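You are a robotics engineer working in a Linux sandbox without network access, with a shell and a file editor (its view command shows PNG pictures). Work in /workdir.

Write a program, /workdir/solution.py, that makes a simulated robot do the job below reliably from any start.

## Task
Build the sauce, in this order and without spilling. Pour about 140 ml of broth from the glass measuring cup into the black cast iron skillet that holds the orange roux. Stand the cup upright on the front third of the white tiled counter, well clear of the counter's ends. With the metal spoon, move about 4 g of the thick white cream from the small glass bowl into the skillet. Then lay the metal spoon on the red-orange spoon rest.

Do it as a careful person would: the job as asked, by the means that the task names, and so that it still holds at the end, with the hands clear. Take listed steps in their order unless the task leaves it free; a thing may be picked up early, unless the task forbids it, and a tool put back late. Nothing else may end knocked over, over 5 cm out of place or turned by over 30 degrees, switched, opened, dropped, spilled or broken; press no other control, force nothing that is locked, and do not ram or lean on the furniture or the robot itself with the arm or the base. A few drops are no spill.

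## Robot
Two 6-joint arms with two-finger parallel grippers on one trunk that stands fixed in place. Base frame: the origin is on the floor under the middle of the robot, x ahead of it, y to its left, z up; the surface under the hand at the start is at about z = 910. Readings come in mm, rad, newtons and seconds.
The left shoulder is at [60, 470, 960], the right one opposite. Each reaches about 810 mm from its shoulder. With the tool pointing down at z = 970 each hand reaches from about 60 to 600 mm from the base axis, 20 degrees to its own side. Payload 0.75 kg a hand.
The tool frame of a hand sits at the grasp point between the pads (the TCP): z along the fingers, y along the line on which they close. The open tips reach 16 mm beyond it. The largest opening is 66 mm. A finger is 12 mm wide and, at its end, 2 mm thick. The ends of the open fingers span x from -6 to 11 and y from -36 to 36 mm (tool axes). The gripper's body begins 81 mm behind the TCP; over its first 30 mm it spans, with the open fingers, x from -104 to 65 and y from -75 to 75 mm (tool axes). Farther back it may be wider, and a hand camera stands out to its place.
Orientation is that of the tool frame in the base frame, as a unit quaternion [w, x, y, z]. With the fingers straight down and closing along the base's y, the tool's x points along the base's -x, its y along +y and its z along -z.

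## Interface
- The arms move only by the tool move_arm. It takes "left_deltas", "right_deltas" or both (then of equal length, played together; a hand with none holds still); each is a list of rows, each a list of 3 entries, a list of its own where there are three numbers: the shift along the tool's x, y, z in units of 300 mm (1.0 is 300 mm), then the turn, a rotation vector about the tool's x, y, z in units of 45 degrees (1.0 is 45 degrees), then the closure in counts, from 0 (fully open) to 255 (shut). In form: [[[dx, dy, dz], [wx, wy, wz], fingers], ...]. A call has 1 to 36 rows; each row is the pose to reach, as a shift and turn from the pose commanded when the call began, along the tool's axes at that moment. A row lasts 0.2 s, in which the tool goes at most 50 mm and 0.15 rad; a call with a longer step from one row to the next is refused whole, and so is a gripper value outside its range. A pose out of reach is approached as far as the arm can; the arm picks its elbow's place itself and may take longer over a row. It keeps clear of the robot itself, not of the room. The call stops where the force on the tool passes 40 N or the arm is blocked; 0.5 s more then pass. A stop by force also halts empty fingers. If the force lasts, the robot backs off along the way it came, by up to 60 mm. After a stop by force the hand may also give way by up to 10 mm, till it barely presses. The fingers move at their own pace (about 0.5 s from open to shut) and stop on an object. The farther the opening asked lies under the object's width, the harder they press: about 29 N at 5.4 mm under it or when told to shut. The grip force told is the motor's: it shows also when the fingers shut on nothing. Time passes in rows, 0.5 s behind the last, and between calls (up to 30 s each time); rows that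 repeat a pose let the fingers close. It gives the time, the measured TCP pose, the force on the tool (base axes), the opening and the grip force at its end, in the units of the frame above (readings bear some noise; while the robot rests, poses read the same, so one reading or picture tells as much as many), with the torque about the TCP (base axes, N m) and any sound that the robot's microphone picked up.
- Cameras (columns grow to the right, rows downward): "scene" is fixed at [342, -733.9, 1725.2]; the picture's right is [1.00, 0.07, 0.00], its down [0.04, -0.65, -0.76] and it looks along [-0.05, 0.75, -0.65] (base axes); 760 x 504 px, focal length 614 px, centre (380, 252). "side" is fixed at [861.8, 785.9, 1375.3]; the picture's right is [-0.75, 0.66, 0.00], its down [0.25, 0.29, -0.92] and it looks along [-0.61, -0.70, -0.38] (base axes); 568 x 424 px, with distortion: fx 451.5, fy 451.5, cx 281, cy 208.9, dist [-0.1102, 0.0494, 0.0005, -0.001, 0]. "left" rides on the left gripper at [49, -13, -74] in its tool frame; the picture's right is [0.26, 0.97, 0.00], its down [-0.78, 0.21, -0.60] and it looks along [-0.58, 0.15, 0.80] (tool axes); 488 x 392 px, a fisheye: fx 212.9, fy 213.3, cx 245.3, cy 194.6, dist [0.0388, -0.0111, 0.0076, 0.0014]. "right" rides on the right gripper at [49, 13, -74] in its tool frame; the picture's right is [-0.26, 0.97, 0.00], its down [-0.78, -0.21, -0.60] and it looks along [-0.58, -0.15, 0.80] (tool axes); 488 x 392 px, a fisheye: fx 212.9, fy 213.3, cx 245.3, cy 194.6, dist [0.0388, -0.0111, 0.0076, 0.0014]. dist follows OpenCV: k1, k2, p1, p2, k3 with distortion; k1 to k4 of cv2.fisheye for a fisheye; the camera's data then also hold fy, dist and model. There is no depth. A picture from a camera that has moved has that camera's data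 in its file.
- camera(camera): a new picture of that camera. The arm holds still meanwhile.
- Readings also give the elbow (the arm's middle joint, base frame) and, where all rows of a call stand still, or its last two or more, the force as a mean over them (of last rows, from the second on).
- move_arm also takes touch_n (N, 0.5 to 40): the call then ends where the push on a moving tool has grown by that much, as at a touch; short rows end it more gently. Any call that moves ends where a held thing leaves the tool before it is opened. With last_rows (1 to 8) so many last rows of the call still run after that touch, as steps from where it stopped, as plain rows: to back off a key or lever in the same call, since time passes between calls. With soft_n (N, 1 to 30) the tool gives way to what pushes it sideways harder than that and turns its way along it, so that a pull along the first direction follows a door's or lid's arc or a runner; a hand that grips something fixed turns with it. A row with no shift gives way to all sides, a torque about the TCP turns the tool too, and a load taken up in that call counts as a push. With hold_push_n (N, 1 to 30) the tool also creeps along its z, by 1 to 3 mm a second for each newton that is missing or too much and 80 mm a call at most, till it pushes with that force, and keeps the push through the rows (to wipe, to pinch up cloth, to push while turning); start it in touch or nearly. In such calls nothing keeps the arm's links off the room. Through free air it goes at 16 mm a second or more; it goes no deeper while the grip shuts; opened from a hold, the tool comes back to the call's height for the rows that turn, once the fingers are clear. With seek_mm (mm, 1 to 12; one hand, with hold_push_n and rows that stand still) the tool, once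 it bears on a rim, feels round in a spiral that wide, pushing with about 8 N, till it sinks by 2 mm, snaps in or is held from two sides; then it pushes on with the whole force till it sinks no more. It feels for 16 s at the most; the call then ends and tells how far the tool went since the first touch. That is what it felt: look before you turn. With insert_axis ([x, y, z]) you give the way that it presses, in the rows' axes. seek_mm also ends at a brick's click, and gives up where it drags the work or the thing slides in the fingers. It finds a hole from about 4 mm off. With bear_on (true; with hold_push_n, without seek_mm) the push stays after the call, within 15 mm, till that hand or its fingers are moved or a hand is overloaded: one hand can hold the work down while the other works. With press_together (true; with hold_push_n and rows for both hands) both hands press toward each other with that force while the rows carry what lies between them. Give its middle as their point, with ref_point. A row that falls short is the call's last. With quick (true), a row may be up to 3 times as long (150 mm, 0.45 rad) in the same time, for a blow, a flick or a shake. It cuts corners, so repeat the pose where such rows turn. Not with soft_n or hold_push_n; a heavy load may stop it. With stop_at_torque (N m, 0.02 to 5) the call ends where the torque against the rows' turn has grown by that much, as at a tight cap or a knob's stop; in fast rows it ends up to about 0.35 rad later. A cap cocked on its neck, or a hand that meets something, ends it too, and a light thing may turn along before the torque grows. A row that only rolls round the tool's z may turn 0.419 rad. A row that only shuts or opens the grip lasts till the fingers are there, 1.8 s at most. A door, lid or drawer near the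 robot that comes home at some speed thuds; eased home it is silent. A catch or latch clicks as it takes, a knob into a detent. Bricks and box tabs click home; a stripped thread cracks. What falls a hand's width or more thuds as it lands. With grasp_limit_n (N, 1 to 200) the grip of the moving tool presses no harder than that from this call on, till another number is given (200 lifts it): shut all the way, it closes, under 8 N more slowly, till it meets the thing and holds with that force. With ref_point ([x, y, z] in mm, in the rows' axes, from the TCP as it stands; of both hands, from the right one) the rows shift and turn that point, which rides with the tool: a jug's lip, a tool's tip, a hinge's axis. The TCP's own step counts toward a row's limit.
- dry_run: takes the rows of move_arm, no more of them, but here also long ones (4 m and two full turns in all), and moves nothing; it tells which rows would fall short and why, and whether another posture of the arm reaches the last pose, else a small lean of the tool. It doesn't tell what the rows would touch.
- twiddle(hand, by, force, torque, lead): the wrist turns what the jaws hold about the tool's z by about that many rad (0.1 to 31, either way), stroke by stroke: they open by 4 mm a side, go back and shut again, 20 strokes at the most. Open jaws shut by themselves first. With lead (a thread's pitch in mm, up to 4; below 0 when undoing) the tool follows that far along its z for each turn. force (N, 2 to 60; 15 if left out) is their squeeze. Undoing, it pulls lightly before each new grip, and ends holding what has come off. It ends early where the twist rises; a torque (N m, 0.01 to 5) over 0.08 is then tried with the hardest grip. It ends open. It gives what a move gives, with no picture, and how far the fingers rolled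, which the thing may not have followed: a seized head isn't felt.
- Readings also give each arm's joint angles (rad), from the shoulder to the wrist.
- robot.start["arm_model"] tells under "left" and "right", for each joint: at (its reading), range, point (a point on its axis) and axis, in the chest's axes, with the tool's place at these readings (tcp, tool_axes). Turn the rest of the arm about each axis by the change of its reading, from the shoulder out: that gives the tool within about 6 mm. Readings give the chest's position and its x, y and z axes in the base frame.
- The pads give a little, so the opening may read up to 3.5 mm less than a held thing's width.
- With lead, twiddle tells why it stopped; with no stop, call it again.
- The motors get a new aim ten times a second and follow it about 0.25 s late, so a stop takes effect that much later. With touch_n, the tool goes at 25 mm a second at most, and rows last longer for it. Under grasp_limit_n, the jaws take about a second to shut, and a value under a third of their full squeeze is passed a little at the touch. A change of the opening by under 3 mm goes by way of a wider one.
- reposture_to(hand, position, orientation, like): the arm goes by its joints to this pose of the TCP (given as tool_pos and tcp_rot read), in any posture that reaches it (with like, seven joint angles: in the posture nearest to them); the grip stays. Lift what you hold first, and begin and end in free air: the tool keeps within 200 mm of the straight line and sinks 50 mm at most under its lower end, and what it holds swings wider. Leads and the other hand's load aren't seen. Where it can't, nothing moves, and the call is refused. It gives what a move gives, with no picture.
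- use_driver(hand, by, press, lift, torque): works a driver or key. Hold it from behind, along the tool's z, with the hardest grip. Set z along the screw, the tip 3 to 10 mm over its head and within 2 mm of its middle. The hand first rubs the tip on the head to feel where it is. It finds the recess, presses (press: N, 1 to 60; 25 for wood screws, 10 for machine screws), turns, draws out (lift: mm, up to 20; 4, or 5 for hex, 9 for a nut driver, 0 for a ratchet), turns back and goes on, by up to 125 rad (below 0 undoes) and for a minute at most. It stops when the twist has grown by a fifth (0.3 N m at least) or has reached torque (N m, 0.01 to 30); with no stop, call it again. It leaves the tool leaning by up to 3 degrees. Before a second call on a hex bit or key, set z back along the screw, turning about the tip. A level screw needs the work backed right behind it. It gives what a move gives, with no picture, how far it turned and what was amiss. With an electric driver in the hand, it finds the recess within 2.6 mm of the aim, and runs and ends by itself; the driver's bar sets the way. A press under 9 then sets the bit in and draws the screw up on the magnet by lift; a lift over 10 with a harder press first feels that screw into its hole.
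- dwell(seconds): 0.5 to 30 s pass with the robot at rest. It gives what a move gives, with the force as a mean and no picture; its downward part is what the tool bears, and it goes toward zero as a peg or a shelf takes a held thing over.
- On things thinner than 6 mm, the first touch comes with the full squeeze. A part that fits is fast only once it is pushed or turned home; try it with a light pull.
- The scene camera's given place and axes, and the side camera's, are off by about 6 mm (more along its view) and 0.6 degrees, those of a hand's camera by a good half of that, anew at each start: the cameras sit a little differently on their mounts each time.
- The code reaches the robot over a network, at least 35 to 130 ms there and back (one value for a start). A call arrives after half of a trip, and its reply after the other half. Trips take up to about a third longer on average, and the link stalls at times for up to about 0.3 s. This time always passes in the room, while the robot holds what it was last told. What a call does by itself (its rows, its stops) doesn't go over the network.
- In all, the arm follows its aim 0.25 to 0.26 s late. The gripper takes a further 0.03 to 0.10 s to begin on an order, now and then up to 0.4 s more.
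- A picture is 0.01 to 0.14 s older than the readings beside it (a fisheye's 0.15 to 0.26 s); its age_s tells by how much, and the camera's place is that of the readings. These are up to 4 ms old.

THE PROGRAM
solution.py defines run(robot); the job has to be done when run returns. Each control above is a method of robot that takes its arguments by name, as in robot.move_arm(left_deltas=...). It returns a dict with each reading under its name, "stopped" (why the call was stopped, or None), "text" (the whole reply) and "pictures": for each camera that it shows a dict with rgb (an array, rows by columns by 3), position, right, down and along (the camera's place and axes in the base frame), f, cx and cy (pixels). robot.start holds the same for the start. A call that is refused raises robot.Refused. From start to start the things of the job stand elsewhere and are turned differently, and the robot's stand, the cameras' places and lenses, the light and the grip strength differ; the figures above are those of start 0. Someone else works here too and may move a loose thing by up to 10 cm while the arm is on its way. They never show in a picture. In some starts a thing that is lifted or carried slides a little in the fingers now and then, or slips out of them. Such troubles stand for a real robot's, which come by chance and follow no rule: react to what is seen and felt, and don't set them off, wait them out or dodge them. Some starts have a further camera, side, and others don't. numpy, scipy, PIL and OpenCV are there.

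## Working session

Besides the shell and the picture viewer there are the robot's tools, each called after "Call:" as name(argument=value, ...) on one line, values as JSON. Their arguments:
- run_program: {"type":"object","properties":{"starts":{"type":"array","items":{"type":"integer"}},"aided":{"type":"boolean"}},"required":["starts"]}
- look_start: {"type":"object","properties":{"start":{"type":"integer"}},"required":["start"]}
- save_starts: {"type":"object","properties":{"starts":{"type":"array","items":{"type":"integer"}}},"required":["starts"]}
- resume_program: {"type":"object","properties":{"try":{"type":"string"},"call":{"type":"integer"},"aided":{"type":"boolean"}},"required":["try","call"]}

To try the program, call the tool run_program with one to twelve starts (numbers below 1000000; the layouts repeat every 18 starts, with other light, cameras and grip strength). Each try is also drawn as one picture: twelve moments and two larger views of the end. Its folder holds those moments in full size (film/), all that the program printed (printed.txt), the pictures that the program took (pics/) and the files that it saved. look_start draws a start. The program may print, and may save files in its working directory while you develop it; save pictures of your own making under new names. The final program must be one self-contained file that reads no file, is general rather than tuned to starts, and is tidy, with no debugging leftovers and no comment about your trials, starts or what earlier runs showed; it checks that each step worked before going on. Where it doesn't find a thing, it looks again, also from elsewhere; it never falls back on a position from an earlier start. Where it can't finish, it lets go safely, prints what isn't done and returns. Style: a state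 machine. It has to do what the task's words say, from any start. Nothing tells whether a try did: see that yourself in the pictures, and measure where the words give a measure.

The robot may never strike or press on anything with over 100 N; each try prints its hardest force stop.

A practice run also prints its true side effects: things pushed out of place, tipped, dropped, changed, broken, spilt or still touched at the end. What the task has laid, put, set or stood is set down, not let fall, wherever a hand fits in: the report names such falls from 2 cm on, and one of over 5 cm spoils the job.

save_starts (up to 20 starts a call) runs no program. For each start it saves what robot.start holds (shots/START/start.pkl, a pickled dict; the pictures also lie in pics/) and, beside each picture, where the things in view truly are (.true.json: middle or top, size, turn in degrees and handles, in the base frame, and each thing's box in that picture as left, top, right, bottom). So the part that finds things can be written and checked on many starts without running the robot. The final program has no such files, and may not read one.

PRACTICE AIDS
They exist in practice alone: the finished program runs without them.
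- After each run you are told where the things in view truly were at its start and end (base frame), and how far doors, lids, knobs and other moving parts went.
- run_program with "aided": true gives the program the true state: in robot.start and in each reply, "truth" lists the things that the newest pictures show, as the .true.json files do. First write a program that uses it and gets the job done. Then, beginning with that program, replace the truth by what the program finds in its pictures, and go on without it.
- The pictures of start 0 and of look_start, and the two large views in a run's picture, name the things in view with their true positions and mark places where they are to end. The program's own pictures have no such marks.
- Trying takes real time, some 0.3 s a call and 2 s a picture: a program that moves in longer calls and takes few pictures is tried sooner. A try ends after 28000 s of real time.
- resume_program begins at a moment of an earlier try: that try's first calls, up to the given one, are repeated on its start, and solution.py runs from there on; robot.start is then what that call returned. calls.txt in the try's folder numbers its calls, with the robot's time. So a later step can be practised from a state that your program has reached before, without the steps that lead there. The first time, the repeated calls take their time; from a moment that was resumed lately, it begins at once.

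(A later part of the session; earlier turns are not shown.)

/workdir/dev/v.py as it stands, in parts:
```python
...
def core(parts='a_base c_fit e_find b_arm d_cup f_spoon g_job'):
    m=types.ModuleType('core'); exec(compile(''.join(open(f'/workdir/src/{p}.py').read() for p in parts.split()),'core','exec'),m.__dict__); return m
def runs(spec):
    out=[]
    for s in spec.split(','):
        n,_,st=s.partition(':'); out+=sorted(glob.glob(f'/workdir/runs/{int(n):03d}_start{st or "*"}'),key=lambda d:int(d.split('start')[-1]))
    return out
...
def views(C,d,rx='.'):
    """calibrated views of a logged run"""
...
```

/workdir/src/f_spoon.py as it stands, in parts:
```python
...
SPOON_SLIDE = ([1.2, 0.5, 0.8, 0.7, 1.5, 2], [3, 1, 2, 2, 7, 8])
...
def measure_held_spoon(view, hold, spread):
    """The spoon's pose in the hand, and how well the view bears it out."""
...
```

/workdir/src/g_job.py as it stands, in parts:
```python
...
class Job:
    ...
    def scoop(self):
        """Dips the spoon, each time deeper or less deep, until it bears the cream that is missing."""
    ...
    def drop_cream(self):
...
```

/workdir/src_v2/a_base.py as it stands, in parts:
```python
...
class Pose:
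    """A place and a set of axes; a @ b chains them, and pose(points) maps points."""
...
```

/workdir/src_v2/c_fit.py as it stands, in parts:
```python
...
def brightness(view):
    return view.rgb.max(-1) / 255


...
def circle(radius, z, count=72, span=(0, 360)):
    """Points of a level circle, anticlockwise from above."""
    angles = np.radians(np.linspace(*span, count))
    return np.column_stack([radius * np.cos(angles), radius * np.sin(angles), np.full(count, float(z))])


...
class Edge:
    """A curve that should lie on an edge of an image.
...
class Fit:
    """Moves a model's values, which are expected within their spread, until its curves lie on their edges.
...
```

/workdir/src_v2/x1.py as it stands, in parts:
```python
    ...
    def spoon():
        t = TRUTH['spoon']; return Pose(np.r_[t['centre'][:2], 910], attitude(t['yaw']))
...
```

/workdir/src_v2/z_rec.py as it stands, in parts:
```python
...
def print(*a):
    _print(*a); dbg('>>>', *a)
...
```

Call:
run_program(starts=[22,100,101,102,103,104,105,106], aided=true)

```text
start 22: the program ran to its end; ended at 193 s after 116 calls; force stops 0; side effects: none; picture: runs/041_start22/film.png
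truly, at the start (base frame, mm): measuring cup middle [370.0, -210.0, 959.0], turned -135.0 degrees; cast iron skillet middle [315.0, -35.0, 935.0], turned -135.0 degrees; front counter top [350.0, -120.0, 910.0], turned -90.0 degrees; spoon middle [297.0, 334.0, 919.0], turned 4.0 degrees; prep bowl middle [380.0, 210.0, 932.0], turned -90.0 degrees; spoon rest middle [385.0, 520.0, 917.0], turned 137.0 degrees; roasted chilli middle [546.0, -441.0, 938.0], turned -52.0 degrees; roasted chilli middle [543.0, -546.0, 938.0], turned 50.0 degrees; roasted chilli middle [616.0, -461.0, 939.0], turned -110.0 degrees; roasted chilli middle [609.0, -575.0, 938.0], turned 125.0 degrees; wooden board middle [615.0, -565.0, 919.0], turned -89.0 degrees; top drawer middle [455.0, 430.0, 780.0], slid to 0.0 (shut 0.0, open 475.0); roasted chilli middle [684.0, -439.0, 936.0], turned -78.0 degrees; sausage half slice middle [656.0, 362.0, 935.0], turned -178.0 degrees; roasted chilli middle [678.0, -562.0, 937.0], turned 68.0 degrees; sausage slice middle [645.0, 427.0, 935.0], turned -23.0 degrees
truly, at the end (base frame, mm): measuring cup middle [338.0, -209.0, 959.0], turned -122.0 degrees; cast iron skillet middle [315.0, -35.0, 935.0], turned -135.0 degrees; front counter top [350.0, -120.0, 910.0], turned -90.0 degrees; spoon middle [389.0, 523.0, 926.0], turned -133.0 degrees; prep bowl middle [380.0, 210.0, 932.0], turned -90.0 degrees; spoon rest middle [385.0, 520.0, 917.0], turned 137.0 degrees; roasted chilli middle [546.0, -441.0, 938.0], turned -52.0 degrees; roasted chilli middle [543.0, -546.0, 938.0], turned 50.0 degrees; roasted chilli middle [616.0, -461.0, 939.0], turned -110.0 degrees; roasted chilli middle [609.0, -575.0, 938.0], turned 125.0 degrees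; wooden board middle [615.0, -565.0, 919.0], turned -89.0 degrees; top drawer middle [455.0, 430.0, 780.0], slid to 0.0 (shut 0.0, open 475.0); sausage slice middle [645.0, 427.0, 935.0], turned -23.0 degrees
truly, parts that move: top drawer slides from 0 (shut) to 475 (open) mm: 0 at the start, 0 to 0 on the way, 0 at the end; cooker dial turns from 0 (shut) to 120 (open) degrees: 0 at the start, 0 to 0 on the way, 0 at the end; second drawer slides from 0 (shut) to 475 (open) mm: 0 at the start, 0 to 0 on the way, 0 at the end
148 ml of broth are poured, and the cup stands upright.
3.7 g of cream are in the skillet.
The sauce is built.
wall 2034 began 00:41:12

start 100: the program ran to its end; ended at 184 s after 109 calls; force stops 0; side effects: none; picture: runs/041_start100/film.png
truly, at the start (base frame, mm): measuring cup middle [420.0, -260.0, 959.0], turned -135.0 degrees; cast iron skillet middle [365.0, -85.0, 935.0], turned -135.0 degrees; front counter top [400.0, -170.0, 910.0], turned -90.0 degrees; spoon middle [370.0, 313.0, 919.0], turned 169.0 degrees; prep bowl middle [430.0, 160.0, 932.0], turned -90.0 degrees; spoon rest middle [398.0, 423.0, 917.0], turned 87.0 degrees; roasted chilli middle [596.0, -491.0, 938.0], turned -52.0 degrees; roasted chilli middle [593.0, -596.0, 938.0], turned 50.0 degrees; roasted chilli middle [666.0, -511.0, 939.0], turned -110.0 degrees; roasted chilli middle [659.0, -625.0, 938.0], turned 125.0 degrees
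truly, at the end (base frame, mm): measuring cup middle [391.0, -257.0, 959.0], turned -133.0 degrees; cast iron skillet middle [365.0, -85.0, 935.0], turned -135.0 degrees; front counter top [400.0, -170.0, 910.0], turned -90.0 degrees; spoon middle [403.0, 420.0, 926.0], turned 176.0 degrees; prep bowl middle [430.0, 160.0, 932.0], turned -90.0 degrees; spoon rest middle [398.0, 423.0, 917.0], turned 87.0 degrees; roasted chilli middle [596.0, -491.0, 938.0], turned -52.0 degrees; roasted chilli middle [593.0, -596.0, 938.0], turned 50.0 degrees; stove oven dial middle [312.0, 735.0, 833.0], turned to 0.0 degrees (shut 0.0, open 260.0)
truly, parts that move: top drawer slides from 0 (shut) to 475 (open) mm: 0 at the start, 0 to 0 on the way, 0 at the end; stove oven dial turns from 0 (shut) to 260 (open) degrees: 0 at the start, 0 to 0 on the way, 0 at the end; cooker dial turns from 0 (shut) to 120 (open) degrees: 0 at the start, 0 to 0 on the way, 0 at the end; second drawer slides from 0 (shut) to 475 (open) mm: 0 at the start, 0 to 0 on the way, 0 at the end
147 ml of broth are poured, and the cup stands upright.
3.3 g of cream are in the skillet.
The sauce is built.
wall 1881 began 00:40:49

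start 101: the program ran to its end; ended at 201 s after 115 calls; force stops 0; side effects: none; picture: runs/041_start101/film.png
truly, at the start (base frame, mm): measuring cup middle [370.0, -160.0, 959.0], turned -135.0 degrees; cast iron skillet middle [315.0, 15.0, 935.0], turned -135.0 degrees; front counter top [350.0, -70.0, 910.0], turned -90.0 degrees; spoon middle [404.0, 408.0, 919.0], turned 155.0 degrees; prep bowl middle [380.0, 260.0, 932.0], turned -90.0 degrees; spoon rest middle [360.0, 535.0, 917.0], turned -90.0 degrees; roasted chilli middle [543.0, -496.0, 938.0], turned 50.0 degrees; roasted chilli middle [546.0, -391.0, 938.0], turned -52.0 degrees; sausage slice middle [645.0, 477.0, 935.0], turned -23.0 degrees; roasted chilli middle [609.0, -525.0, 938.0], turned 125.0 degrees; sausage half slice middle [661.0, 456.0, 934.0], turned 100.0 degrees; sausage half slice middle [656.0, 412.0, 935.0], turned -178.0 degrees; roasted chilli middle [616.0, -411.0, 939.0], turned -110.0 degrees; sausage slice middle [672.0, 495.0, 934.0], turned 44.0 degrees; sausage slice middle [679.0, 499.0, 941.0], turned -156.0 degrees; wooden board middle [615.0, -515.0, 919.0], turned -89.0 degrees
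truly, at the end (base frame, mm): measuring cup middle [333.0, -152.0, 959.0], turned -143.0 degrees; cast iron skillet middle [315.0, 15.0, 935.0], turned -135.0 degrees; front counter top [350.0, -70.0, 910.0], turned -90.0 degrees; spoon middle [357.0, 538.0, 923.0], turned 0.0 degrees; prep bowl middle [380.0, 260.0, 932.0], turned -90.0 degrees; spoon rest middle [360.0, 535.0, 917.0], turned -90.0 degrees; roasted chilli middle [543.0, -496.0, 938.0], turned 50.0 degrees; roasted chilli middle [546.0, -391.0, 938.0], turned -52.0 degrees; roasted chilli middle [609.0, -525.0, 938.0], turned 125.0 degrees; roasted chilli middle [616.0, -411.0, 939.0], turned -110.0 degrees; wooden board middle [615.0, -515.0, 919.0], turned -89.0 degrees; sausage slice middle [645.0, 477.0, 935.0], turned -23.0 degrees; sausage half slice middle [656.0, 412.0, 935.0], turned -178.0 degrees; sausage half slice middle [661.0, 456.0, 934.0], turned 100.0 degrees
truly, parts that move: cooker dial turns from 0 (shut) to 120 (open) degrees: 0 at the start, 0 to 0 on the way, 0 at the end; top drawer slides from 0 (shut) to 475 (open) mm: 0 at the start, 0 to 0 on the way, 0 at the end; stove oven dial turns from 0 (shut) to 260 (open) degrees: 0 at the start, 0 to 0 on the way, 0 at the end
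139 ml of broth are poured, and the cup stands upright.
3.7 g of cream are in the skillet.
The sauce is built.
wall 2170 began 00:41:06

start 102: the program ran to its end; ended at 188 s after 113 calls; force stops 0; side effects: none; picture: runs/041_start102/film.png
truly, at the start (base frame, mm): measuring cup middle [420.0, -160.0, 959.0], turned -135.0 degrees; cast iron skillet middle [365.0, 15.0, 935.0], turned -135.0 degrees; front counter top [400.0, -70.0, 910.0], turned -90.0 degrees; spoon middle [386.0, 420.0, 919.0], turned 165.0 degrees; prep bowl middle [430.0, 260.0, 932.0], turned -90.0 degrees; spoon rest middle [410.0, 535.0, 917.0], turned -90.0 degrees; roasted chilli middle [593.0, -496.0, 938.0], turned 50.0 degrees; roasted chilli middle [596.0, -391.0, 938.0], turned -52.0 degrees; roasted chilli middle [659.0, -525.0, 938.0], turned 125.0 degrees; top drawer middle [505.0, 480.0, 780.0], slid to 0.0 (shut 0.0, open 475.0); roasted chilli middle [666.0, -411.0, 939.0], turned -110.0 degrees; sausage slice middle [695.0, 477.0, 935.0], turned -23.0 degrees; wooden board middle [665.0, -515.0, 919.0], turned -89.0 degrees; sausage half slice middle [706.0, 412.0, 935.0], turned -178.0 degrees; sausage half slice middle [711.0, 456.0, 934.0], turned 100.0 degrees
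truly, at the end (base frame, mm): measuring cup middle [387.0, -160.0, 959.0], turned -123.0 degrees; cast iron skillet middle [365.0, 15.0, 935.0], turned -135.0 degrees; front counter top [400.0, -70.0, 910.0], turned -90.0 degrees; spoon middle [407.0, 534.0, 923.0], turned -1.0 degrees; prep bowl middle [430.0, 260.0, 932.0], turned -90.0 degrees; spoon rest middle [410.0, 535.0, 917.0], turned -90.0 degrees; roasted chilli middle [593.0, -496.0, 938.0], turned 50.0 degrees; roasted chilli middle [596.0, -391.0, 938.0], turned -52.0 degrees; roasted chilli middle [659.0, -525.0, 938.0], turned 125.0 degrees
truly, parts that move: top drawer slides from 0 (shut) to 475 (open) mm: 0 at the start, 0 to 0 on the way, 0 at the end; cooker dial turns from 0 (shut) to 120 (open) degrees: 0 at the start, 0 to 0 on the way, 0 at the end; stove oven dial turns from 0 (shut) to 260 (open) degrees: 0 at the start, 0 to 0 on the way, 0 at the end
136 ml of broth are poured, and the cup stands upright.
4.4 g of cream are in the skillet.
The sauce is built.
wall 2007 began 00:44:22

start 103: the program ran to its end; ended at 333 s after 198 calls; force stops 0; side effects: none; picture: runs/041_start103/film.png
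truly, at the start (base frame, mm): measuring cup middle [420.0, -210.0, 959.0], turned -135.0 degrees; cast iron skillet middle [365.0, -35.0, 935.0], turned -135.0 degrees; front counter top [400.0, -120.0, 910.0], turned -90.0 degrees; spoon middle [425.0, 351.0, 919.0], turned 147.0 degrees; prep bowl middle [430.0, 210.0, 932.0], turned -90.0 degrees; spoon rest middle [410.0, 485.0, 917.0], turned -90.0 degrees; roasted chilli middle [596.0, -441.0, 938.0], turned -52.0 degrees; roasted chilli middle [593.0, -546.0, 938.0], turned 50.0 degrees; roasted chilli middle [666.0, -461.0, 939.0], turned -110.0 degrees; roasted chilli middle [659.0, -575.0, 938.0], turned 125.0 degrees; wooden board middle [665.0, -565.0, 919.0], turned -89.0 degrees
truly, at the end (base frame, mm): measuring cup middle [387.0, -208.0, 959.0], turned -128.0 degrees; cast iron skillet middle [365.0, -35.0, 935.0], turned -135.0 degrees; front counter top [400.0, -120.0, 910.0], turned -90.0 degrees; spoon middle [407.0, 483.0, 923.0], turned -3.0 degrees; prep bowl middle [430.0, 210.0, 932.0], turned -90.0 degrees; spoon rest middle [410.0, 485.0, 917.0], turned -90.0 degrees; top drawer middle [505.0, 430.0, 780.0], slid to 0.0 (shut 0.0, open 475.0); sausage slice middle [695.0, 427.0, 935.0], turned -23.0 degrees; sausage half slice middle [711.0, 406.0, 934.0], turned 100.0 degrees; sausage slice middle [722.0, 445.0, 934.0], turned 44.0 degrees; sausage slice middle [726.0, 486.0, 934.0], turned 111.0 degrees; sausage slice middle [729.0, 449.0, 941.0], turned -156.0 degrees; sausage half slice middle [706.0, 362.0, 935.0], turned -178.0 degrees; sausage slice middle [741.0, 521.0, 934.0], turned -173.0 degrees; sausage slice middle [748.0, 462.0, 947.0], turned -47.0 degrees; sausage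 slice middle [738.0, 403.0, 941.0], turned 3.0 degrees
truly, parts that move: top drawer slides from 0 (shut) to 475 (open) mm: 0 at the start, 0 to 0 on the way, 0 at the end; cooker dial turns from 0 (shut) to 120 (open) degrees: 0 at the start, 0 to 0 on the way, 0 at the end; stove oven dial turns from 0 (shut) to 260 (open) degrees: 0 at the start, 0 to 0 on the way, 0 at the end
140 ml of broth are poured, and the cup stands upright.
3.8 g of cream are in the skillet.
check_spoon: the spoon is not seen
take_spoon: the spoon is not seen
take_spoon: the spoon is not seen
take_spoon: the spoon is not seen
take_spoon: the spoon is not seen
take_spoon: the spoon is not seen
Not done: the spoon is not on its rest.
wall 2540 began 00:42:13

start 104: the program ran to its end; ended at 214 s after 128 calls; force stops 0; side effects: none; picture: runs/041_start104/film.png
truly, at the start (base frame, mm): measuring cup middle [420.0, -210.0, 959.0], turned -135.0 degrees; cast iron skillet middle [365.0, -35.0, 935.0], turned -135.0 degrees; front counter top [400.0, -120.0, 910.0], turned -90.0 degrees; spoon middle [443.0, 355.0, 919.0], turned -23.0 degrees; prep bowl middle [430.0, 210.0, 932.0], turned -90.0 degrees; spoon rest middle [410.0, 485.0, 917.0], turned -90.0 degrees; roasted chilli middle [596.0, -441.0, 938.0], turned -52.0 degrees; roasted chilli middle [593.0, -546.0, 938.0], turned 50.0 degrees; roasted chilli middle [666.0, -461.0, 939.0], turned -110.0 degrees; roasted chilli middle [659.0, -575.0, 938.0], turned 125.0 degrees; wooden board middle [665.0, -565.0, 919.0], turned -89.0 degrees
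truly, at the end (base frame, mm): measuring cup middle [390.0, -208.0, 959.0], turned -128.0 degrees; cast iron skillet middle [365.0, -35.0, 935.0], turned -135.0 degrees; front counter top [400.0, -120.0, 910.0], turned -90.0 degrees; spoon middle [408.0, 483.0, 923.0], turned -2.0 degrees; prep bowl middle [430.0, 210.0, 932.0], turned -90.0 degrees; spoon rest middle [410.0, 485.0, 917.0], turned -90.0 degrees; roasted chilli middle [596.0, -441.0, 938.0], turned -52.0 degrees; roasted chilli middle [593.0, -546.0, 938.0], turned 50.0 degrees; top drawer middle [505.0, 430.0, 780.0], slid to 0.0 (shut 0.0, open 475.0)
truly, parts that move: top drawer slides from 0 (shut) to 475 (open) mm: 0 at the start, 0 to 0 on the way, 0 at the end; cooker dial turns from 0 (shut) to 120 (open) degrees: 0 at the start, 0 to 0 on the way, 0 at the end; second drawer slides from 0 (shut) to 475 (open) mm: 0 at the start, 0 to 0 on the way, 0 at the end; stove oven dial turns from 0 (shut) to 260 (open) degrees: 0 at the start, 0 to 0 on the way, 0 at the end
137 ml of broth are poured, and the cup stands upright.
3.2 g of cream are in the skillet.
The sauce is built.
wall 2229 began 00:44:02

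start 105: the program ran to its end; ended at 183 s after 114 calls; force stops 0; side effects: none; picture: runs/041_start105/film.png
truly, at the start (base frame, mm): measuring cup middle [370.0, -210.0, 959.0], turned -135.0 degrees; cast iron skillet middle [315.0, -35.0, 935.0], turned -135.0 degrees; front counter top [350.0, -120.0, 910.0], turned -90.0 degrees; spoon middle [375.0, 319.0, 919.0], turned 6.0 degrees; prep bowl middle [380.0, 210.0, 932.0], turned -90.0 degrees; spoon rest middle [378.0, 474.0, 917.0], turned 90.0 degrees; roasted chilli middle [546.0, -441.0, 938.0], turned -52.0 degrees; roasted chilli middle [543.0, -546.0, 938.0], turned 50.0 degrees; roasted chilli middle [616.0, -461.0, 939.0], turned -110.0 degrees; roasted chilli middle [609.0, -575.0, 938.0], turned 125.0 degrees; wooden board middle [615.0, -565.0, 919.0], turned -89.0 degrees; sausage half slice middle [656.0, 362.0, 935.0], turned -178.0 degrees; shrimp piece middle [670.0, 295.0, 936.0], turned 179.0 degrees; shrimp piece middle [674.0, 242.0, 935.0], turned -102.0 degrees; shrimp piece middle [678.0, 278.0, 935.0], turned 176.0 degrees; sausage slice middle [645.0, 427.0, 935.0], turned -23.0 degrees
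truly, at the end (base frame, mm): measuring cup middle [344.0, -209.0, 959.0], turned -124.0 degrees; cast iron skillet middle [315.0, -35.0, 935.0], turned -135.0 degrees; front counter top [350.0, -120.0, 910.0], turned -90.0 degrees; spoon middle [383.0, 471.0, 926.0], turned 179.0 degrees; prep bowl middle [380.0, 210.0, 932.0], turned -90.0 degrees; spoon rest middle [378.0, 474.0, 917.0], turned 90.0 degrees; roasted chilli middle [546.0, -441.0, 938.0], turned -52.0 degrees; roasted chilli middle [543.0, -546.0, 938.0], turned 50.0 degrees; roasted chilli middle [616.0, -461.0, 939.0], turned -110.0 degrees; roasted chilli middle [609.0, -575.0, 938.0], turned 125.0 degrees; wooden board middle [615.0, -565.0, 919.0], turned -89.0 degrees; sausage slice middle [645.0, 427.0, 935.0], turned -23.0 degrees
truly, parts that move: top drawer slides from 0 (shut) to 475 (open) mm: 0 at the start, 0 to 0 on the way, 0 at the end; cooker dial turns from 0 (shut) to 120 (open) degrees: 0 at the start, 0 to 0 on the way, 0 at the end
138 ml of broth are poured, and the cup stands upright.
3.6 g of cream are in the skillet.
The sauce is built.
wall 1906 began 00:43:10

start 106: the program ran to its end; ended at 208 s after 124 calls; force stops 0; side effects: none; picture: runs/041_start106/film.png
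truly, at the start (base frame, mm): measuring cup middle [420.0, -360.0, 959.0], turned -135.0 degrees; cast iron skillet middle [365.0, -185.0, 935.0], turned -135.0 degrees; front counter top [400.0, -270.0, 910.0], turned -90.0 degrees; spoon middle [364.0, 165.0, 919.0], turned -7.0 degrees; prep bowl middle [430.0, 60.0, 932.0], turned -90.0 degrees; spoon rest middle [410.0, 335.0, 917.0], turned -90.0 degrees; stove oven dial middle [312.0, 635.0, 833.0], turned to 0.0 degrees (shut 0.0, open 260.0); burner grate middle [480.0, 715.0, 909.0], turned -90.0 degrees
truly, at the end (base frame, mm): measuring cup middle [382.0, -354.0, 959.0], turned -146.0 degrees; cast iron skillet middle [365.0, -185.0, 935.0], turned -135.0 degrees; front counter top [400.0, -270.0, 910.0], turned -90.0 degrees; spoon middle [406.0, 335.0, 926.0], turned 0.0 degrees; prep bowl middle [430.0, 60.0, 932.0], turned -90.0 degrees; spoon rest middle [410.0, 335.0, 917.0], turned -90.0 degrees; roasted chilli middle [596.0, -591.0, 938.0], turned -52.0 degrees; burner grate middle [480.0, 715.0, 909.0], turned -90.0 degrees; roasted chilli middle [593.0, -696.0, 938.0], turned 50.0 degrees
truly, parts that move: stove oven dial turns from 0 (shut) to 260 (open) degrees: 0 at the start, 0 to 0 on the way, 0 at the end; top drawer slides from 0 (shut) to 475 (open) mm: 0 at the start, 0 to 0 on the way, 0 at the end; cooker dial turns from 0 (shut) to 120 (open) degrees: 0 at the start, 0 to 0 on the way, 0 at the end
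141 ml of broth are poured, and the cup stands upright.
2.9 g of cream are in the skillet.
The sauce is built.
wall 2269 began 00:43:50
```

```bash
cd /workdir; for s in 22 100 101 102 103 104 105 106; do echo == $s; grep -E "^(pull|load|dipped|>>>)" runs/041_start$s/debug.txt | cut -c1-100 | tr '\n' ';' | cut -c1-700; echo; done; python dev/v.py 41:103,41:104,41:101 'check_spoon' 3 1; grep -E "pour.tip_cup" runs/041_start10[0-3]/debug.txt | grep -oE " w[0-9]+ " | tr '\n' ' '
```

```text
== 22
>>> 148 ml of broth are poured, and the cup stands upright.;dipped 928.18 930.46 938.88;load 2.42;dipped 927.38 925.64 939.05;load 7.17;dipped 928.97 929.0 935.93;load 3.79;load 3.74;>>> 3.7 g of cream are in the skillet.;>>> The sauce is built.;>>> wall 2034 began 00:41:12;

== 100
>>> 147 ml of broth are poured, and the cup stands upright.;dipped 926.72 927.24 937.42;load 3.31;load 3.3;>>> 3.3 g of cream are in the skillet.;>>> The sauce is built.;>>> wall 1881 began 00:40:49;

== 101
>>> 139 ml of broth are poured, and the cup stands upright.;dipped 926.23 925.63 936.93;load 3.22;dipped 925.84 925.74 939.4;load 3.77;load 3.73;>>> 3.7 g of cream are in the skillet.;>>> The sauce is built.;>>> wall 2170 began 00:41:06;

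== 102
>>> 136 ml of broth are poured, and the cup stands upright.;dipped 925.35 924.22 936.05;load 4.44;load 4.44;>>> 4.4 g of cream are in the skillet.;>>> The sauce is built.;>>> wall 2007 began 00:44:22;

== 103
>>> 140 ml of broth are poured, and the cup stands upright.;dipped 924.46 922.61 935.16;load 3.77;load 3.84;>>> 3.8 g of cream are in the skillet.;>>> check_spoon: the spoon is not seen;>>> take_spoon: the spoon is not seen;>>> take_spoon: the spoon is not seen;>>> take_spoon: the spoon is not seen;>>> take_spoon: the spoon is not seen;>>> take_spoon: the spoon is not seen;>>> Not done: the spoon is not on its rest.;>>> wall 2540 began 00:42:13;

== 104
>>> 137 ml of broth are poured, and the cup stands upright.;dipped 926.4 926.61 937.1;load 3.28;dipped 926.05 924.3 936.85;load 0.0;dipped 924.05 923.64 933.51;load 7.47;dipped 925.78 925.88 935.59;load 3.2;load 3.2;>>> 3.2 g of cream are in the skillet.;>>> The sauce is built.;>>> wall 2229 began 00:44:02;

== 105
>>> 138 ml of broth are poured, and the cup stands upright.;dipped 925.97 925.63 936.67;load 3.67;load 3.57;>>> 3.6 g of cream are in the skillet.;>>> The sauce is built.;>>> wall 1906 began 00:43:10;

== 106
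>>> 141 ml of broth are poured, and the cup stands upright.;dipped 924.73 925.42 935.43;load 5.77;dipped 925.61 924.7 936.17;load 7.38;dipped 927.3 927.98 933.16;load 1.97;dipped 926.28 925.73 935.07;load 5.17;dipped 926.87 926.77 935.96;load 4.06;load 2.93;>>> 2.9 g of cream are in the skillet.;>>> The sauce is built.;>>> wall 2269 began 00:43:50;

 w28   w99   w432   w201   w162   w145   w12   w38   w91   w437   w216   w159   w134   w21   w51   w130   w403   w175   w140   w80   w11   w40   w99   w437   w193   w154   w119   w19  
```

View /workdir/dev/m1.png

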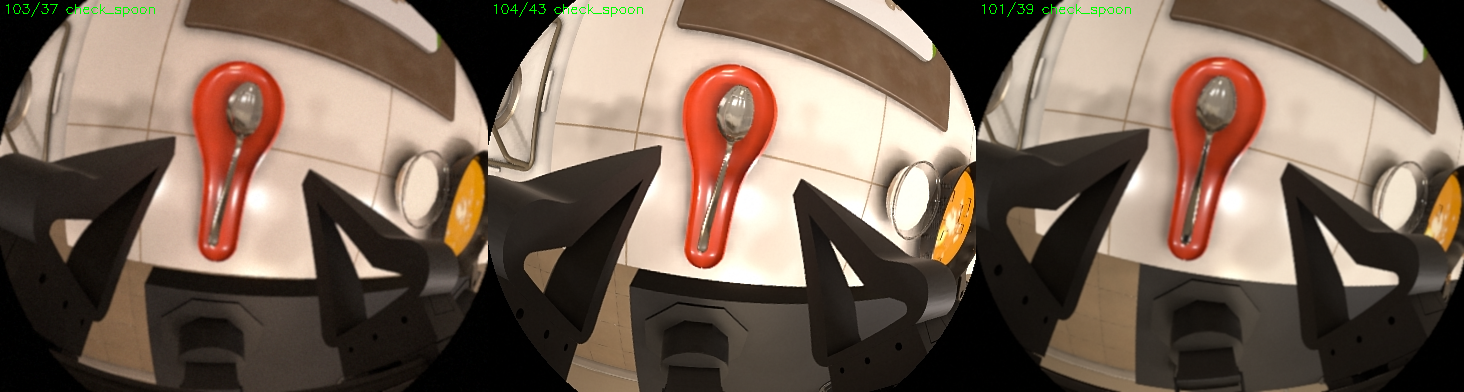

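```bash
cd /workdir/dev; cat t39.py; python t39.py 41:106,41:104,41:100,40:14
```

```text
from v import *
C=core(); ims=[]
for d in runs(sys.argv[1]):
    V=views(C,d,'l:(scoop.watch_spoon|drop_cream.watch_spoon)')
    for k,v in enumerate(V):
        if not (v.e['tag'].startswith('drop') or (k+1<len(V) and V[k+1].e['tag'].startswith('drop'))): continue
        hold,_=C.measure_held_spoon(v,C.Pose(*v.e['job']['spoon_hold']),C.SPOON_SLIDE[0]); spoon=v.tool@hold
        def outline(x): return spoon(C.circle(x[2],0,48)*[x[3],1,1]+[x[0],x[1],11])
        E=C.Edge(v,C.brightness(v),outline,-1,0.06)
        f=max([C.Fit([E],[66,0,w,1.15],[4,1.5,1.5,0.12],tries=2) for w in (7,9.5,12,14.5)],key=lambda f:f.support[0])
        t=f"{v.name[:7]} {3.1*(f.values[2]/11)**4.5:.1f}g s{f.support[0]:.2f}"; print(t,v.e['tag'][:5],f.values)
        c=v.project(spoon([66,0,11])); ims.append(draw([E],f.values,2.5,(c[0]-50,0,c[0]+50,95),t))
tile(ims,6)
106/40  4.1g s0.74 scoop [74.61  0.19 11.68  1.34]
106/41  1.8g s0.78 drop_ [67.77  3.06  9.74  1.27]
104/38  3.2g s0.70 scoop [75.99 -0.3  11.08  1.35]
104/39  3.2g s0.70 drop_ [75.85 -0.27 11.08  1.34]
100/32  3.3g s0.86 scoop [76.09  0.21 11.16  1.23]
100/33  3.3g s0.85 drop_ [76.1   0.25 11.16  1.22]
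14/37 s 4.3g s0.74 scoop [74.05  0.05 11.82  1.35]
14/38 d 2.9g s0.83 drop_ [68.45  1.58 10.83  1.17]
```

View /workdir/dev/m1.png

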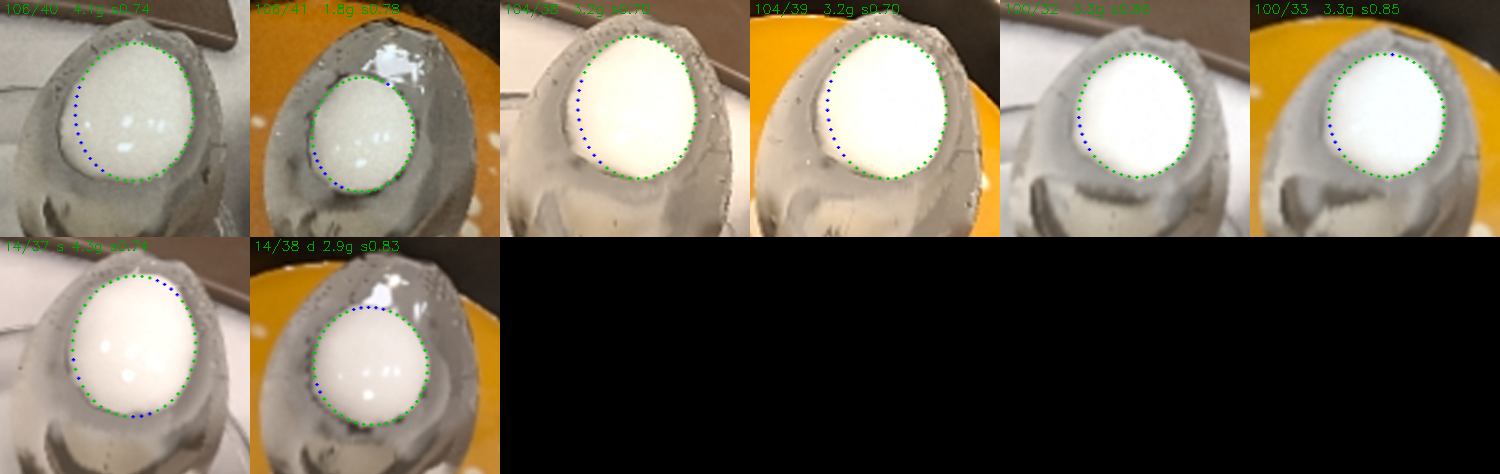

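```bash
cd /workdir; ls dev | tr '\n' ' '; echo; grep -l -i -E "spill" dev/*.py src/x*.py src_v1/* 2>/dev/null; for f in src/x4.py src/x5.py src/x6.py; do echo "## $f"; cat $f; done; ls runs | sed 's/_start.*//' | uniq -c | awk '{printf "%s:%s ",$2,$1}'; grep -l -i "spill" runs/*/printed.txt runs/*/calls.txt | head
```

```text
__pycache__ arm3.py cal.py crop.py cup.png cupm.py cupm2.py cupm3.py d.sh des.py ed.py fake.py fake2.py fing.py lib.py list.py m1.png m2.png manh.py mont.py multi.py pics.py rect.py scenes0.png scenes1.png scenes2.png snap.py snaps sp.py t1.py t10.py t11.py t12.py t13.py t14.py t15.py t16.py t17.py t18.py t19.py t2.py t20.py t21.py t22.py t23.py t24.py t25.py t26.py t27.py t28.py t29.py t3.py t30.py t31.py t32.py t33.py t34.py t35.py t36.py t37.py t38.py t39.py t4.py t40.py t41.py t42.py t43.py t44.py t45.py t46.py t5.py t6.py t7.py t8.py t9.py v.py 
## src/x4.py


DEPTHS = [6, 7, 6, 7, 6.5]
def experiment(self):
    arm = self.left
    spot = standing(self.spoon.pos)
    for depth in DEPTHS:
        view, around = self.watch_spoon()
        self.bowl = self.find(BOWL, [around], self.bowl, 0.4)
        self.dip(depth)
        view, _ = self.watch_spoon(); a = cream_on_spoon(view, self.spoon_hold)
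        at = lambda tilt, roll: self.spooning(SPOON_DISH, spot.pos + 115 * UP, self.spoon_heading(spot.pos) - 0.4 * roll, tilt, roll)
        arm.go(at(-8, 0), about=self.spoon_hold(SPOON_DISH))
        view, _ = self.watch_spoon(); b = cream_on_spoon(view, self.spoon_hold)
        arm.go(at(0, 90), about=self.spoon_hold(SPOON_DISH), swivel=0.13, hold=16)
        arm.go(at(-5, 0), about=self.spoon_hold(SPOON_DISH), swivel=0.13)
        view, _ = self.watch_spoon(); c = cream_on_spoon(view, self.spoon_hold)
        print(depth, round(a, 2), round(b, 2), round(c, 2))
        self.move_left(self.in_bowl(28, 114, -14))
## src/x5.py


def experiment(self):
    arm = self.right
    def note():
        t = TRUTH['measuring cup']
        print(arm.reply['time'], np.round(arm.pose().pos, 1), arm.width(), arm.reply['right_gripper_force'], t['centre'], t['yaw'], t['tilt'], t['foot_top_z'])
    self.cup_hold = self.cup_hold
    for h in range(36, 100, 6):
        try:
            arm.trace([Pose(self.cup.pos + h * UP, attitude(self.cup.yaw)) @ self.cup_hold.inverse()], hold=0, learn=False)
        except Trouble as e:
            print(e)
        note()
        if arm.width() < 1: break
    for k in range(4):
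        arm.send([arm.commanded]); note()
## src/x6.py


TRIALS = [('B', 8.5, 7.5), ('B', 8.5, 7.5), ('B', 8.5, 12), ('B', 11, 10), ('B', 8.5, 7.5), ('B', 7, 6), ('B', 8.5, 12), ('B', 8.5, 12), ('B', 9.5, 12), ('B', 8.5, 12)]
def experiment(self):
    arm = self.left
    view, around = self.watch_spoon()
    self.bowl = self.find(BOWL, [around], self.bowl, 0.4)
    first = True
    for kind, depth, deep in TRIALS:
        arm.go(self.in_bowl(17, 16, 30), about=self.spoon_hold(SPOON_TIP))
        if first:
            _, around = self.watch_spoon()
            self.bowl = BOWL.fit(around, self.bowl, 0.25).pose
            first = False
        surface = self.bowl.pos[2] + CREAM_Z
        arm.trace([self.in_bowl(17 + 3 * t, 16 - (16 + deep + 1) * t, 30) for t in ease(5)], learn=False)
        d0 = surface - self.tip_height()
        arm.trace([self.in_bowl(20, -deep - 1 + (deep + 1 - depth) * t, 30) for t in ease(4)], hold=3, learn=False)
        d1 = surface - self.tip_height(); tr = TRUTH['spoon']
        if kind == 'A':
            rows = [self.in_bowl(26, 27 - depth, 14), self.in_bowl(28, 40, -5), self.in_bowl(28, 60, -5)]
        else:
            rows = [self.in_bowl(22, 45 - depth, 22), self.in_bowl(26, 55, 3), self.in_bowl(28, 60, -8)]
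        arm.trace(rows, hold=3, learn=False, quick=True)
        view, _ = self.watch_spoon()
        print(kind, depth, round(d0, 1), round(d1, 1), tr['centre'], tr['tilt'], tr['foot_top_z'][0], '->', round(cream_on_spoon(view, self.spoon_hold), 2))
002:1 003:1 004:1 005:1 006:1 007:1 008:1 009:1 010:1 011:1 012:1 013:1 014:1 015:1 016:1 017:1 018:1 019:1 020:1 021:1 022:1 023:4 024:6 025:4 026:6 027:1 028:1 029:1 030:1 031:6 032:1 033:1 034:1 035:12 036:8 037:7 038:7 039:12 040:7 041:8 runs/007_start7/printed.txt
runs/008_start7/printed.txt
runs/009_start7/printed.txt
```

```bash
cd /workdir/dev; cat > t47.py <<'E'
from v import *
C=core()
for d in runs(sys.argv[1]):
    V=views(C,d,'l:(scoop.watch_spoon|drop_cream.watch_spoon)'); out=[]
    for k,v in enumerate(V):
        if 'spoon_hold' not in v.e['job']: continue
        hold,_=C.measure_held_spoon(v,C.Pose(*v.e['job']['spoon_hold']),C.SPOON_SLIDE[0]); spoon=v.tool@hold
        def outline(x): return spoon(C.circle(x[2],0,48)*[x[3],1,1]+[x[0],x[1],11])
        E=C.Edge(v,C.brightness(v),outline,-1,0.06)
        f=max([C.Fit([E],[66,0,w,1.15],[4,1.5,1.5,0.12],tries=2) for w in (7,9.5,12,14.5)],key=lambda f:f.support[0])
        out.append(f"{v.e['tag'][0]} x{f.values[0]:.0f} w{f.values[2]:.1f} k{f.values[3]:.2f} s{f.support[0]:.2f} {3.1*(f.values[2]/11)**4.5:.1f}g")
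    print(d.split('/')[-1],' | '.join(out),flush=True)
E
python t47.py 35,36,40,41
```

```text
035_start6 s x74 w3.4 k1.16 s0.56 0.0g | s x73 w8.3 k1.20 s0.94 0.9g | s x78 w10.8 k1.32 s0.87 2.8g | s x79 w10.8 k1.31 s0.96 2.8g | s x76 w11.9 k1.36 s0.71 4.4g | d x75 w11.6 k1.38 s0.75 3.9g
035_start10 s x74 w4.9 k1.20 s0.55 0.1g | s x78 w10.0 k1.29 s0.84 2.0g | s x69 w11.0 k1.39 s0.94 3.0g | s x74 w13.0 k1.34 s0.72 6.7g | s x62 w12.1 k1.31 s0.43 4.8g | s x79 w9.8 k1.30 s0.92 1.9g | s x77 w11.1 k1.31 s0.84 3.2g | s x69 w13.0 k1.30 s0.87 6.6g | s x72 w12.1 k1.20 s0.82 4.7g | d x72 w12.1 k1.18 s0.87 4.7g
035_start11 
035_start13 s x77 w4.4 k1.24 s0.53 0.1g | s x78 w11.0 k1.26 s0.75 3.1g | s x71 w12.2 k1.17 s0.77 5.0g | s x77 w10.8 k1.18 s0.78 2.8g | s x78 w12.3 k1.17 s0.79 5.0g | s x71 w9.8 k1.24 s0.83 1.8g | s x73 w13.3 k1.26 s0.66 7.3g | s x76 w11.4 k1.22 s0.71 3.7g | d x76 w11.3 k1.21 s0.70 3.5g
035_start14 s x75 w4.3 k1.09 s0.57 0.0g | s x79 w9.1 k1.26 s0.98 1.3g | s x78 w10.8 k1.31 s0.91 2.9g | s x76 w12.1 k1.29 s0.83 4.8g | s x72 w11.9 k1.26 s0.85 4.4g | d x72 w11.7 k1.21 s0.83 4.1g
035_start15 s x76 w3.6 k1.25 s0.61 0.0g | s x79 w9.0 k1.16 s0.75 1.3g | s x77 w10.4 k1.10 s0.60 2.5g | s x75 w12.3 k1.35 s0.74 5.2g | s x69 w10.4 k1.28 s0.95 2.4g | s x73 w13.7 k1.30 s0.70 8.4g | s x75 w11.8 k1.40 s0.76 4.3g | d x75 w11.7 k1.39 s0.80 4.0g
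035_start17 s x75 w5.8 k1.20 s0.42 0.2g | s x73 w8.3 k1.12 s0.96 0.9g | s x76 w11.6 k1.35 s0.66 4.0g | d x77 w11.7 k1.34 s0.67 4.2g
035_start18 s x62 w12.9 k1.26 s0.59 6.3g | s x66 w10.0 k1.23 s0.76 2.0g | s x76 w11.4 k1.38 s0.77 3.6g | d x76 w11.4 k1.35 s0.75 3.6g
035_start20 
035_start22 s x64 w12.0 k1.43 s0.54 4.6g | s x80 w9.0 k1.27 s0.83 1.3g | s x69 w10.9 k1.31 s0.89 3.0g | s x76 w12.5 k1.33 s0.66 5.5g | s x61 w12.0 k1.28 s0.50 4.5g | s x68 w10.9 k1.38 s0.85 3.0g | s x60 w11.4 k1.27 s0.44 3.6g | s x67 w12.2 k1.29 s0.89 4.9g | s x66 w14.0 k1.37 s0.92 9.1g | s x66 w14.3 k1.37 s0.72 10.0g | s x73 w12.2 k1.09 s0.65 4.9g | s x70 w10.4 k1.35 s0.82 2.4g | s x72 w13.7 k1.38 s0.61 8.4g | s x60 w11.2 k1.31 s0.43 3.3g
035_start25 s x63 w12.5 k1.35 s0.57 5.4g | s x78 w10.7 k1.24 s0.73 2.8g | s x78 w9.9 k1.23 s0.85 1.9g | s x78 w11.1 k1.24 s0.72 3.2g | d x77 w11.2 k1.25 s0.77 3.4g
035_start27 s x63 w13.1 k1.28 s0.53 6.9g | s x78 w10.2 k1.28 s0.83 2.2g | s x76 w11.5 k1.38 s0.84 3.8g | d x76 w11.5 k1.38 s0.83 3.8g
036_start10 s x72 w12.4 k1.39 s0.66 5.3g | s x77 w10.8 k1.24 s0.72 2.8g | s x75 w11.4 k1.36 s0.84 3.7g | d x75 w11.5 k1.36 s0.86 3.8g
036_start14 s x72 w12.5 k1.16 s0.67 5.5g | s x77 w9.9 k1.10 s0.80 1.9g | s x72 w11.9 k1.13 s0.64 4.5g | d x75 w12.8 k1.23 s0.74 6.1g
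036_start19 s x78 w10.2 k1.18 s0.82 2.2g | s x73 w12.1 k1.11 s0.77 4.7g | s x73 w11.6 k1.23 s0.62 4.0g | d x72 w11.6 k1.19 s0.59 3.9g
036_start21 
036_start22 s x72 w12.1 k1.11 s0.94 4.7g | s x74 w11.2 k1.14 s0.98 3.4g | d x74 w11.2 k1.14 s0.98 3.3g
036_start23 s x77 w9.9 k1.24 s0.92 2.0g | s x75 w12.0 k1.11 s0.77 4.6g | d x75 w11.6 k1.20 s0.73 3.9g
036_start26 s x75 w4.1 k1.24 s0.79 0.0g
036_start30 s x75 w7.8 k1.08 s0.85 0.6g | s x77 w11.0 k1.18 s0.80 3.1g | s x73 w12.2 k1.11 s0.64 5.0g | s x72 w11.3 k1.08 s0.71 3.5g | d x72 w11.2 k1.07 s0.72 3.4g
040_start2 s x74 w12.4 k1.31 s0.72 5.3g | s x75 w12.1 k1.30 s0.82 4.7g | d x75 w11.9 k1.31 s0.78 4.4g
040_start10 s x74 w12.0 k1.33 s0.91 4.5g | d x74 w12.0 k1.34 s0.91 4.6g
040_start14 s x72 w13.0 k1.24 s0.68 6.7g | s x78 w10.7 k1.26 s0.57 2.8g | s x74 w11.8 k1.35 s0.74 4.3g | d x68 w10.8 k1.17 s0.83 2.9g
040_start21 s x76 w11.1 k1.36 s0.66 3.2g | s x74 w12.0 k1.40 s0.68 4.5g | d x75 w11.8 k1.36 s0.66 4.2g
040_start22 
040_start26 s x76 w10.3 k1.28 s0.86 2.3g | s x75 w11.4 k1.26 s0.74 3.7g | d x75 w11.5 k1.24 s0.72 3.7g
040_start30 s x74 w12.0 k1.35 s0.70 4.5g | d x74 w11.9 k1.34 s0.72 4.4g
041_start22 s x77 w10.4 k1.14 s0.83 2.4g | s x72 w13.3 k1.14 s0.68 7.2g | s x76 w11.5 k1.14 s0.73 3.8g | d x76 w11.4 k1.13 s0.72 3.7g
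041_start100 s x76 w11.2 k1.23 s0.86 3.3g | d x76 w11.2 k1.22 s0.85 3.3g
041_start101 s x75 w11.1 k1.38 s0.67 3.2g | s x76 w11.5 k1.29 s0.64 3.8g | d x76 w11.4 k1.30 s0.64 3.7g
041_start102 s x72 w11.9 k1.35 s0.76 4.4g | d x72 w11.9 k1.33 s0.77 4.4g
041_start103 s x75 w11.5 k1.33 s0.66 3.8g | d x75 w11.5 k1.33 s0.66 3.8g
041_start104 s x76 w11.1 k1.30 s0.77 3.3g | s x74 w12.3 k1.27 s0.59 5.2g | s x73 w13.4 k1.29 s0.70 7.5g | s x76 w11.1 k1.35 s0.70 3.2g | d x76 w11.1 k1.34 s0.70 3.2g
041_start105 s x76 w11.4 k1.25 s0.72 3.7g | d x76 w11.3 k1.27 s0.73 3.5g
041_start106 s x73 w12.6 k1.23 s0.65 5.8g | s x71 w13.3 k1.36 s0.71 7.4g | s x78 w9.9 k1.29 s0.76 2.0g | s x74 w12.3 k1.27 s0.70 5.2g | s x75 w11.7 k1.34 s0.74 4.1g | d x68 w9.7 k1.27 s0.78 1.8g
```

```bash
cd /workdir; ls; wc -l src/*.py; cat build.sh
```

```text
build.sh
dev
pics
runs
shots
solution.py
src
src_v1
src_v2
start0
  177 src/a_base.py
  295 src/b_arm.py
  148 src/c_fit.py
  129 src/d_cup.py
  130 src/e_find.py
   59 src/f_spoon.py
  584 src/g_job.py
   69 src/x1.py
   40 src/x2.py
   36 src/x3.py
   19 src/x4.py
   17 src/x5.py
   26 src/x6.py
   34 src/x7.py
   80 src/z_rec.py
   20 src/z_res.py
 1863 total
#!/bin/sh
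cd /workdir/src; cat a_base.py c_fit.py e_find.py b_arm.py d_cup.py f_spoon.py g_job.py "$@" > ../solution.py
```

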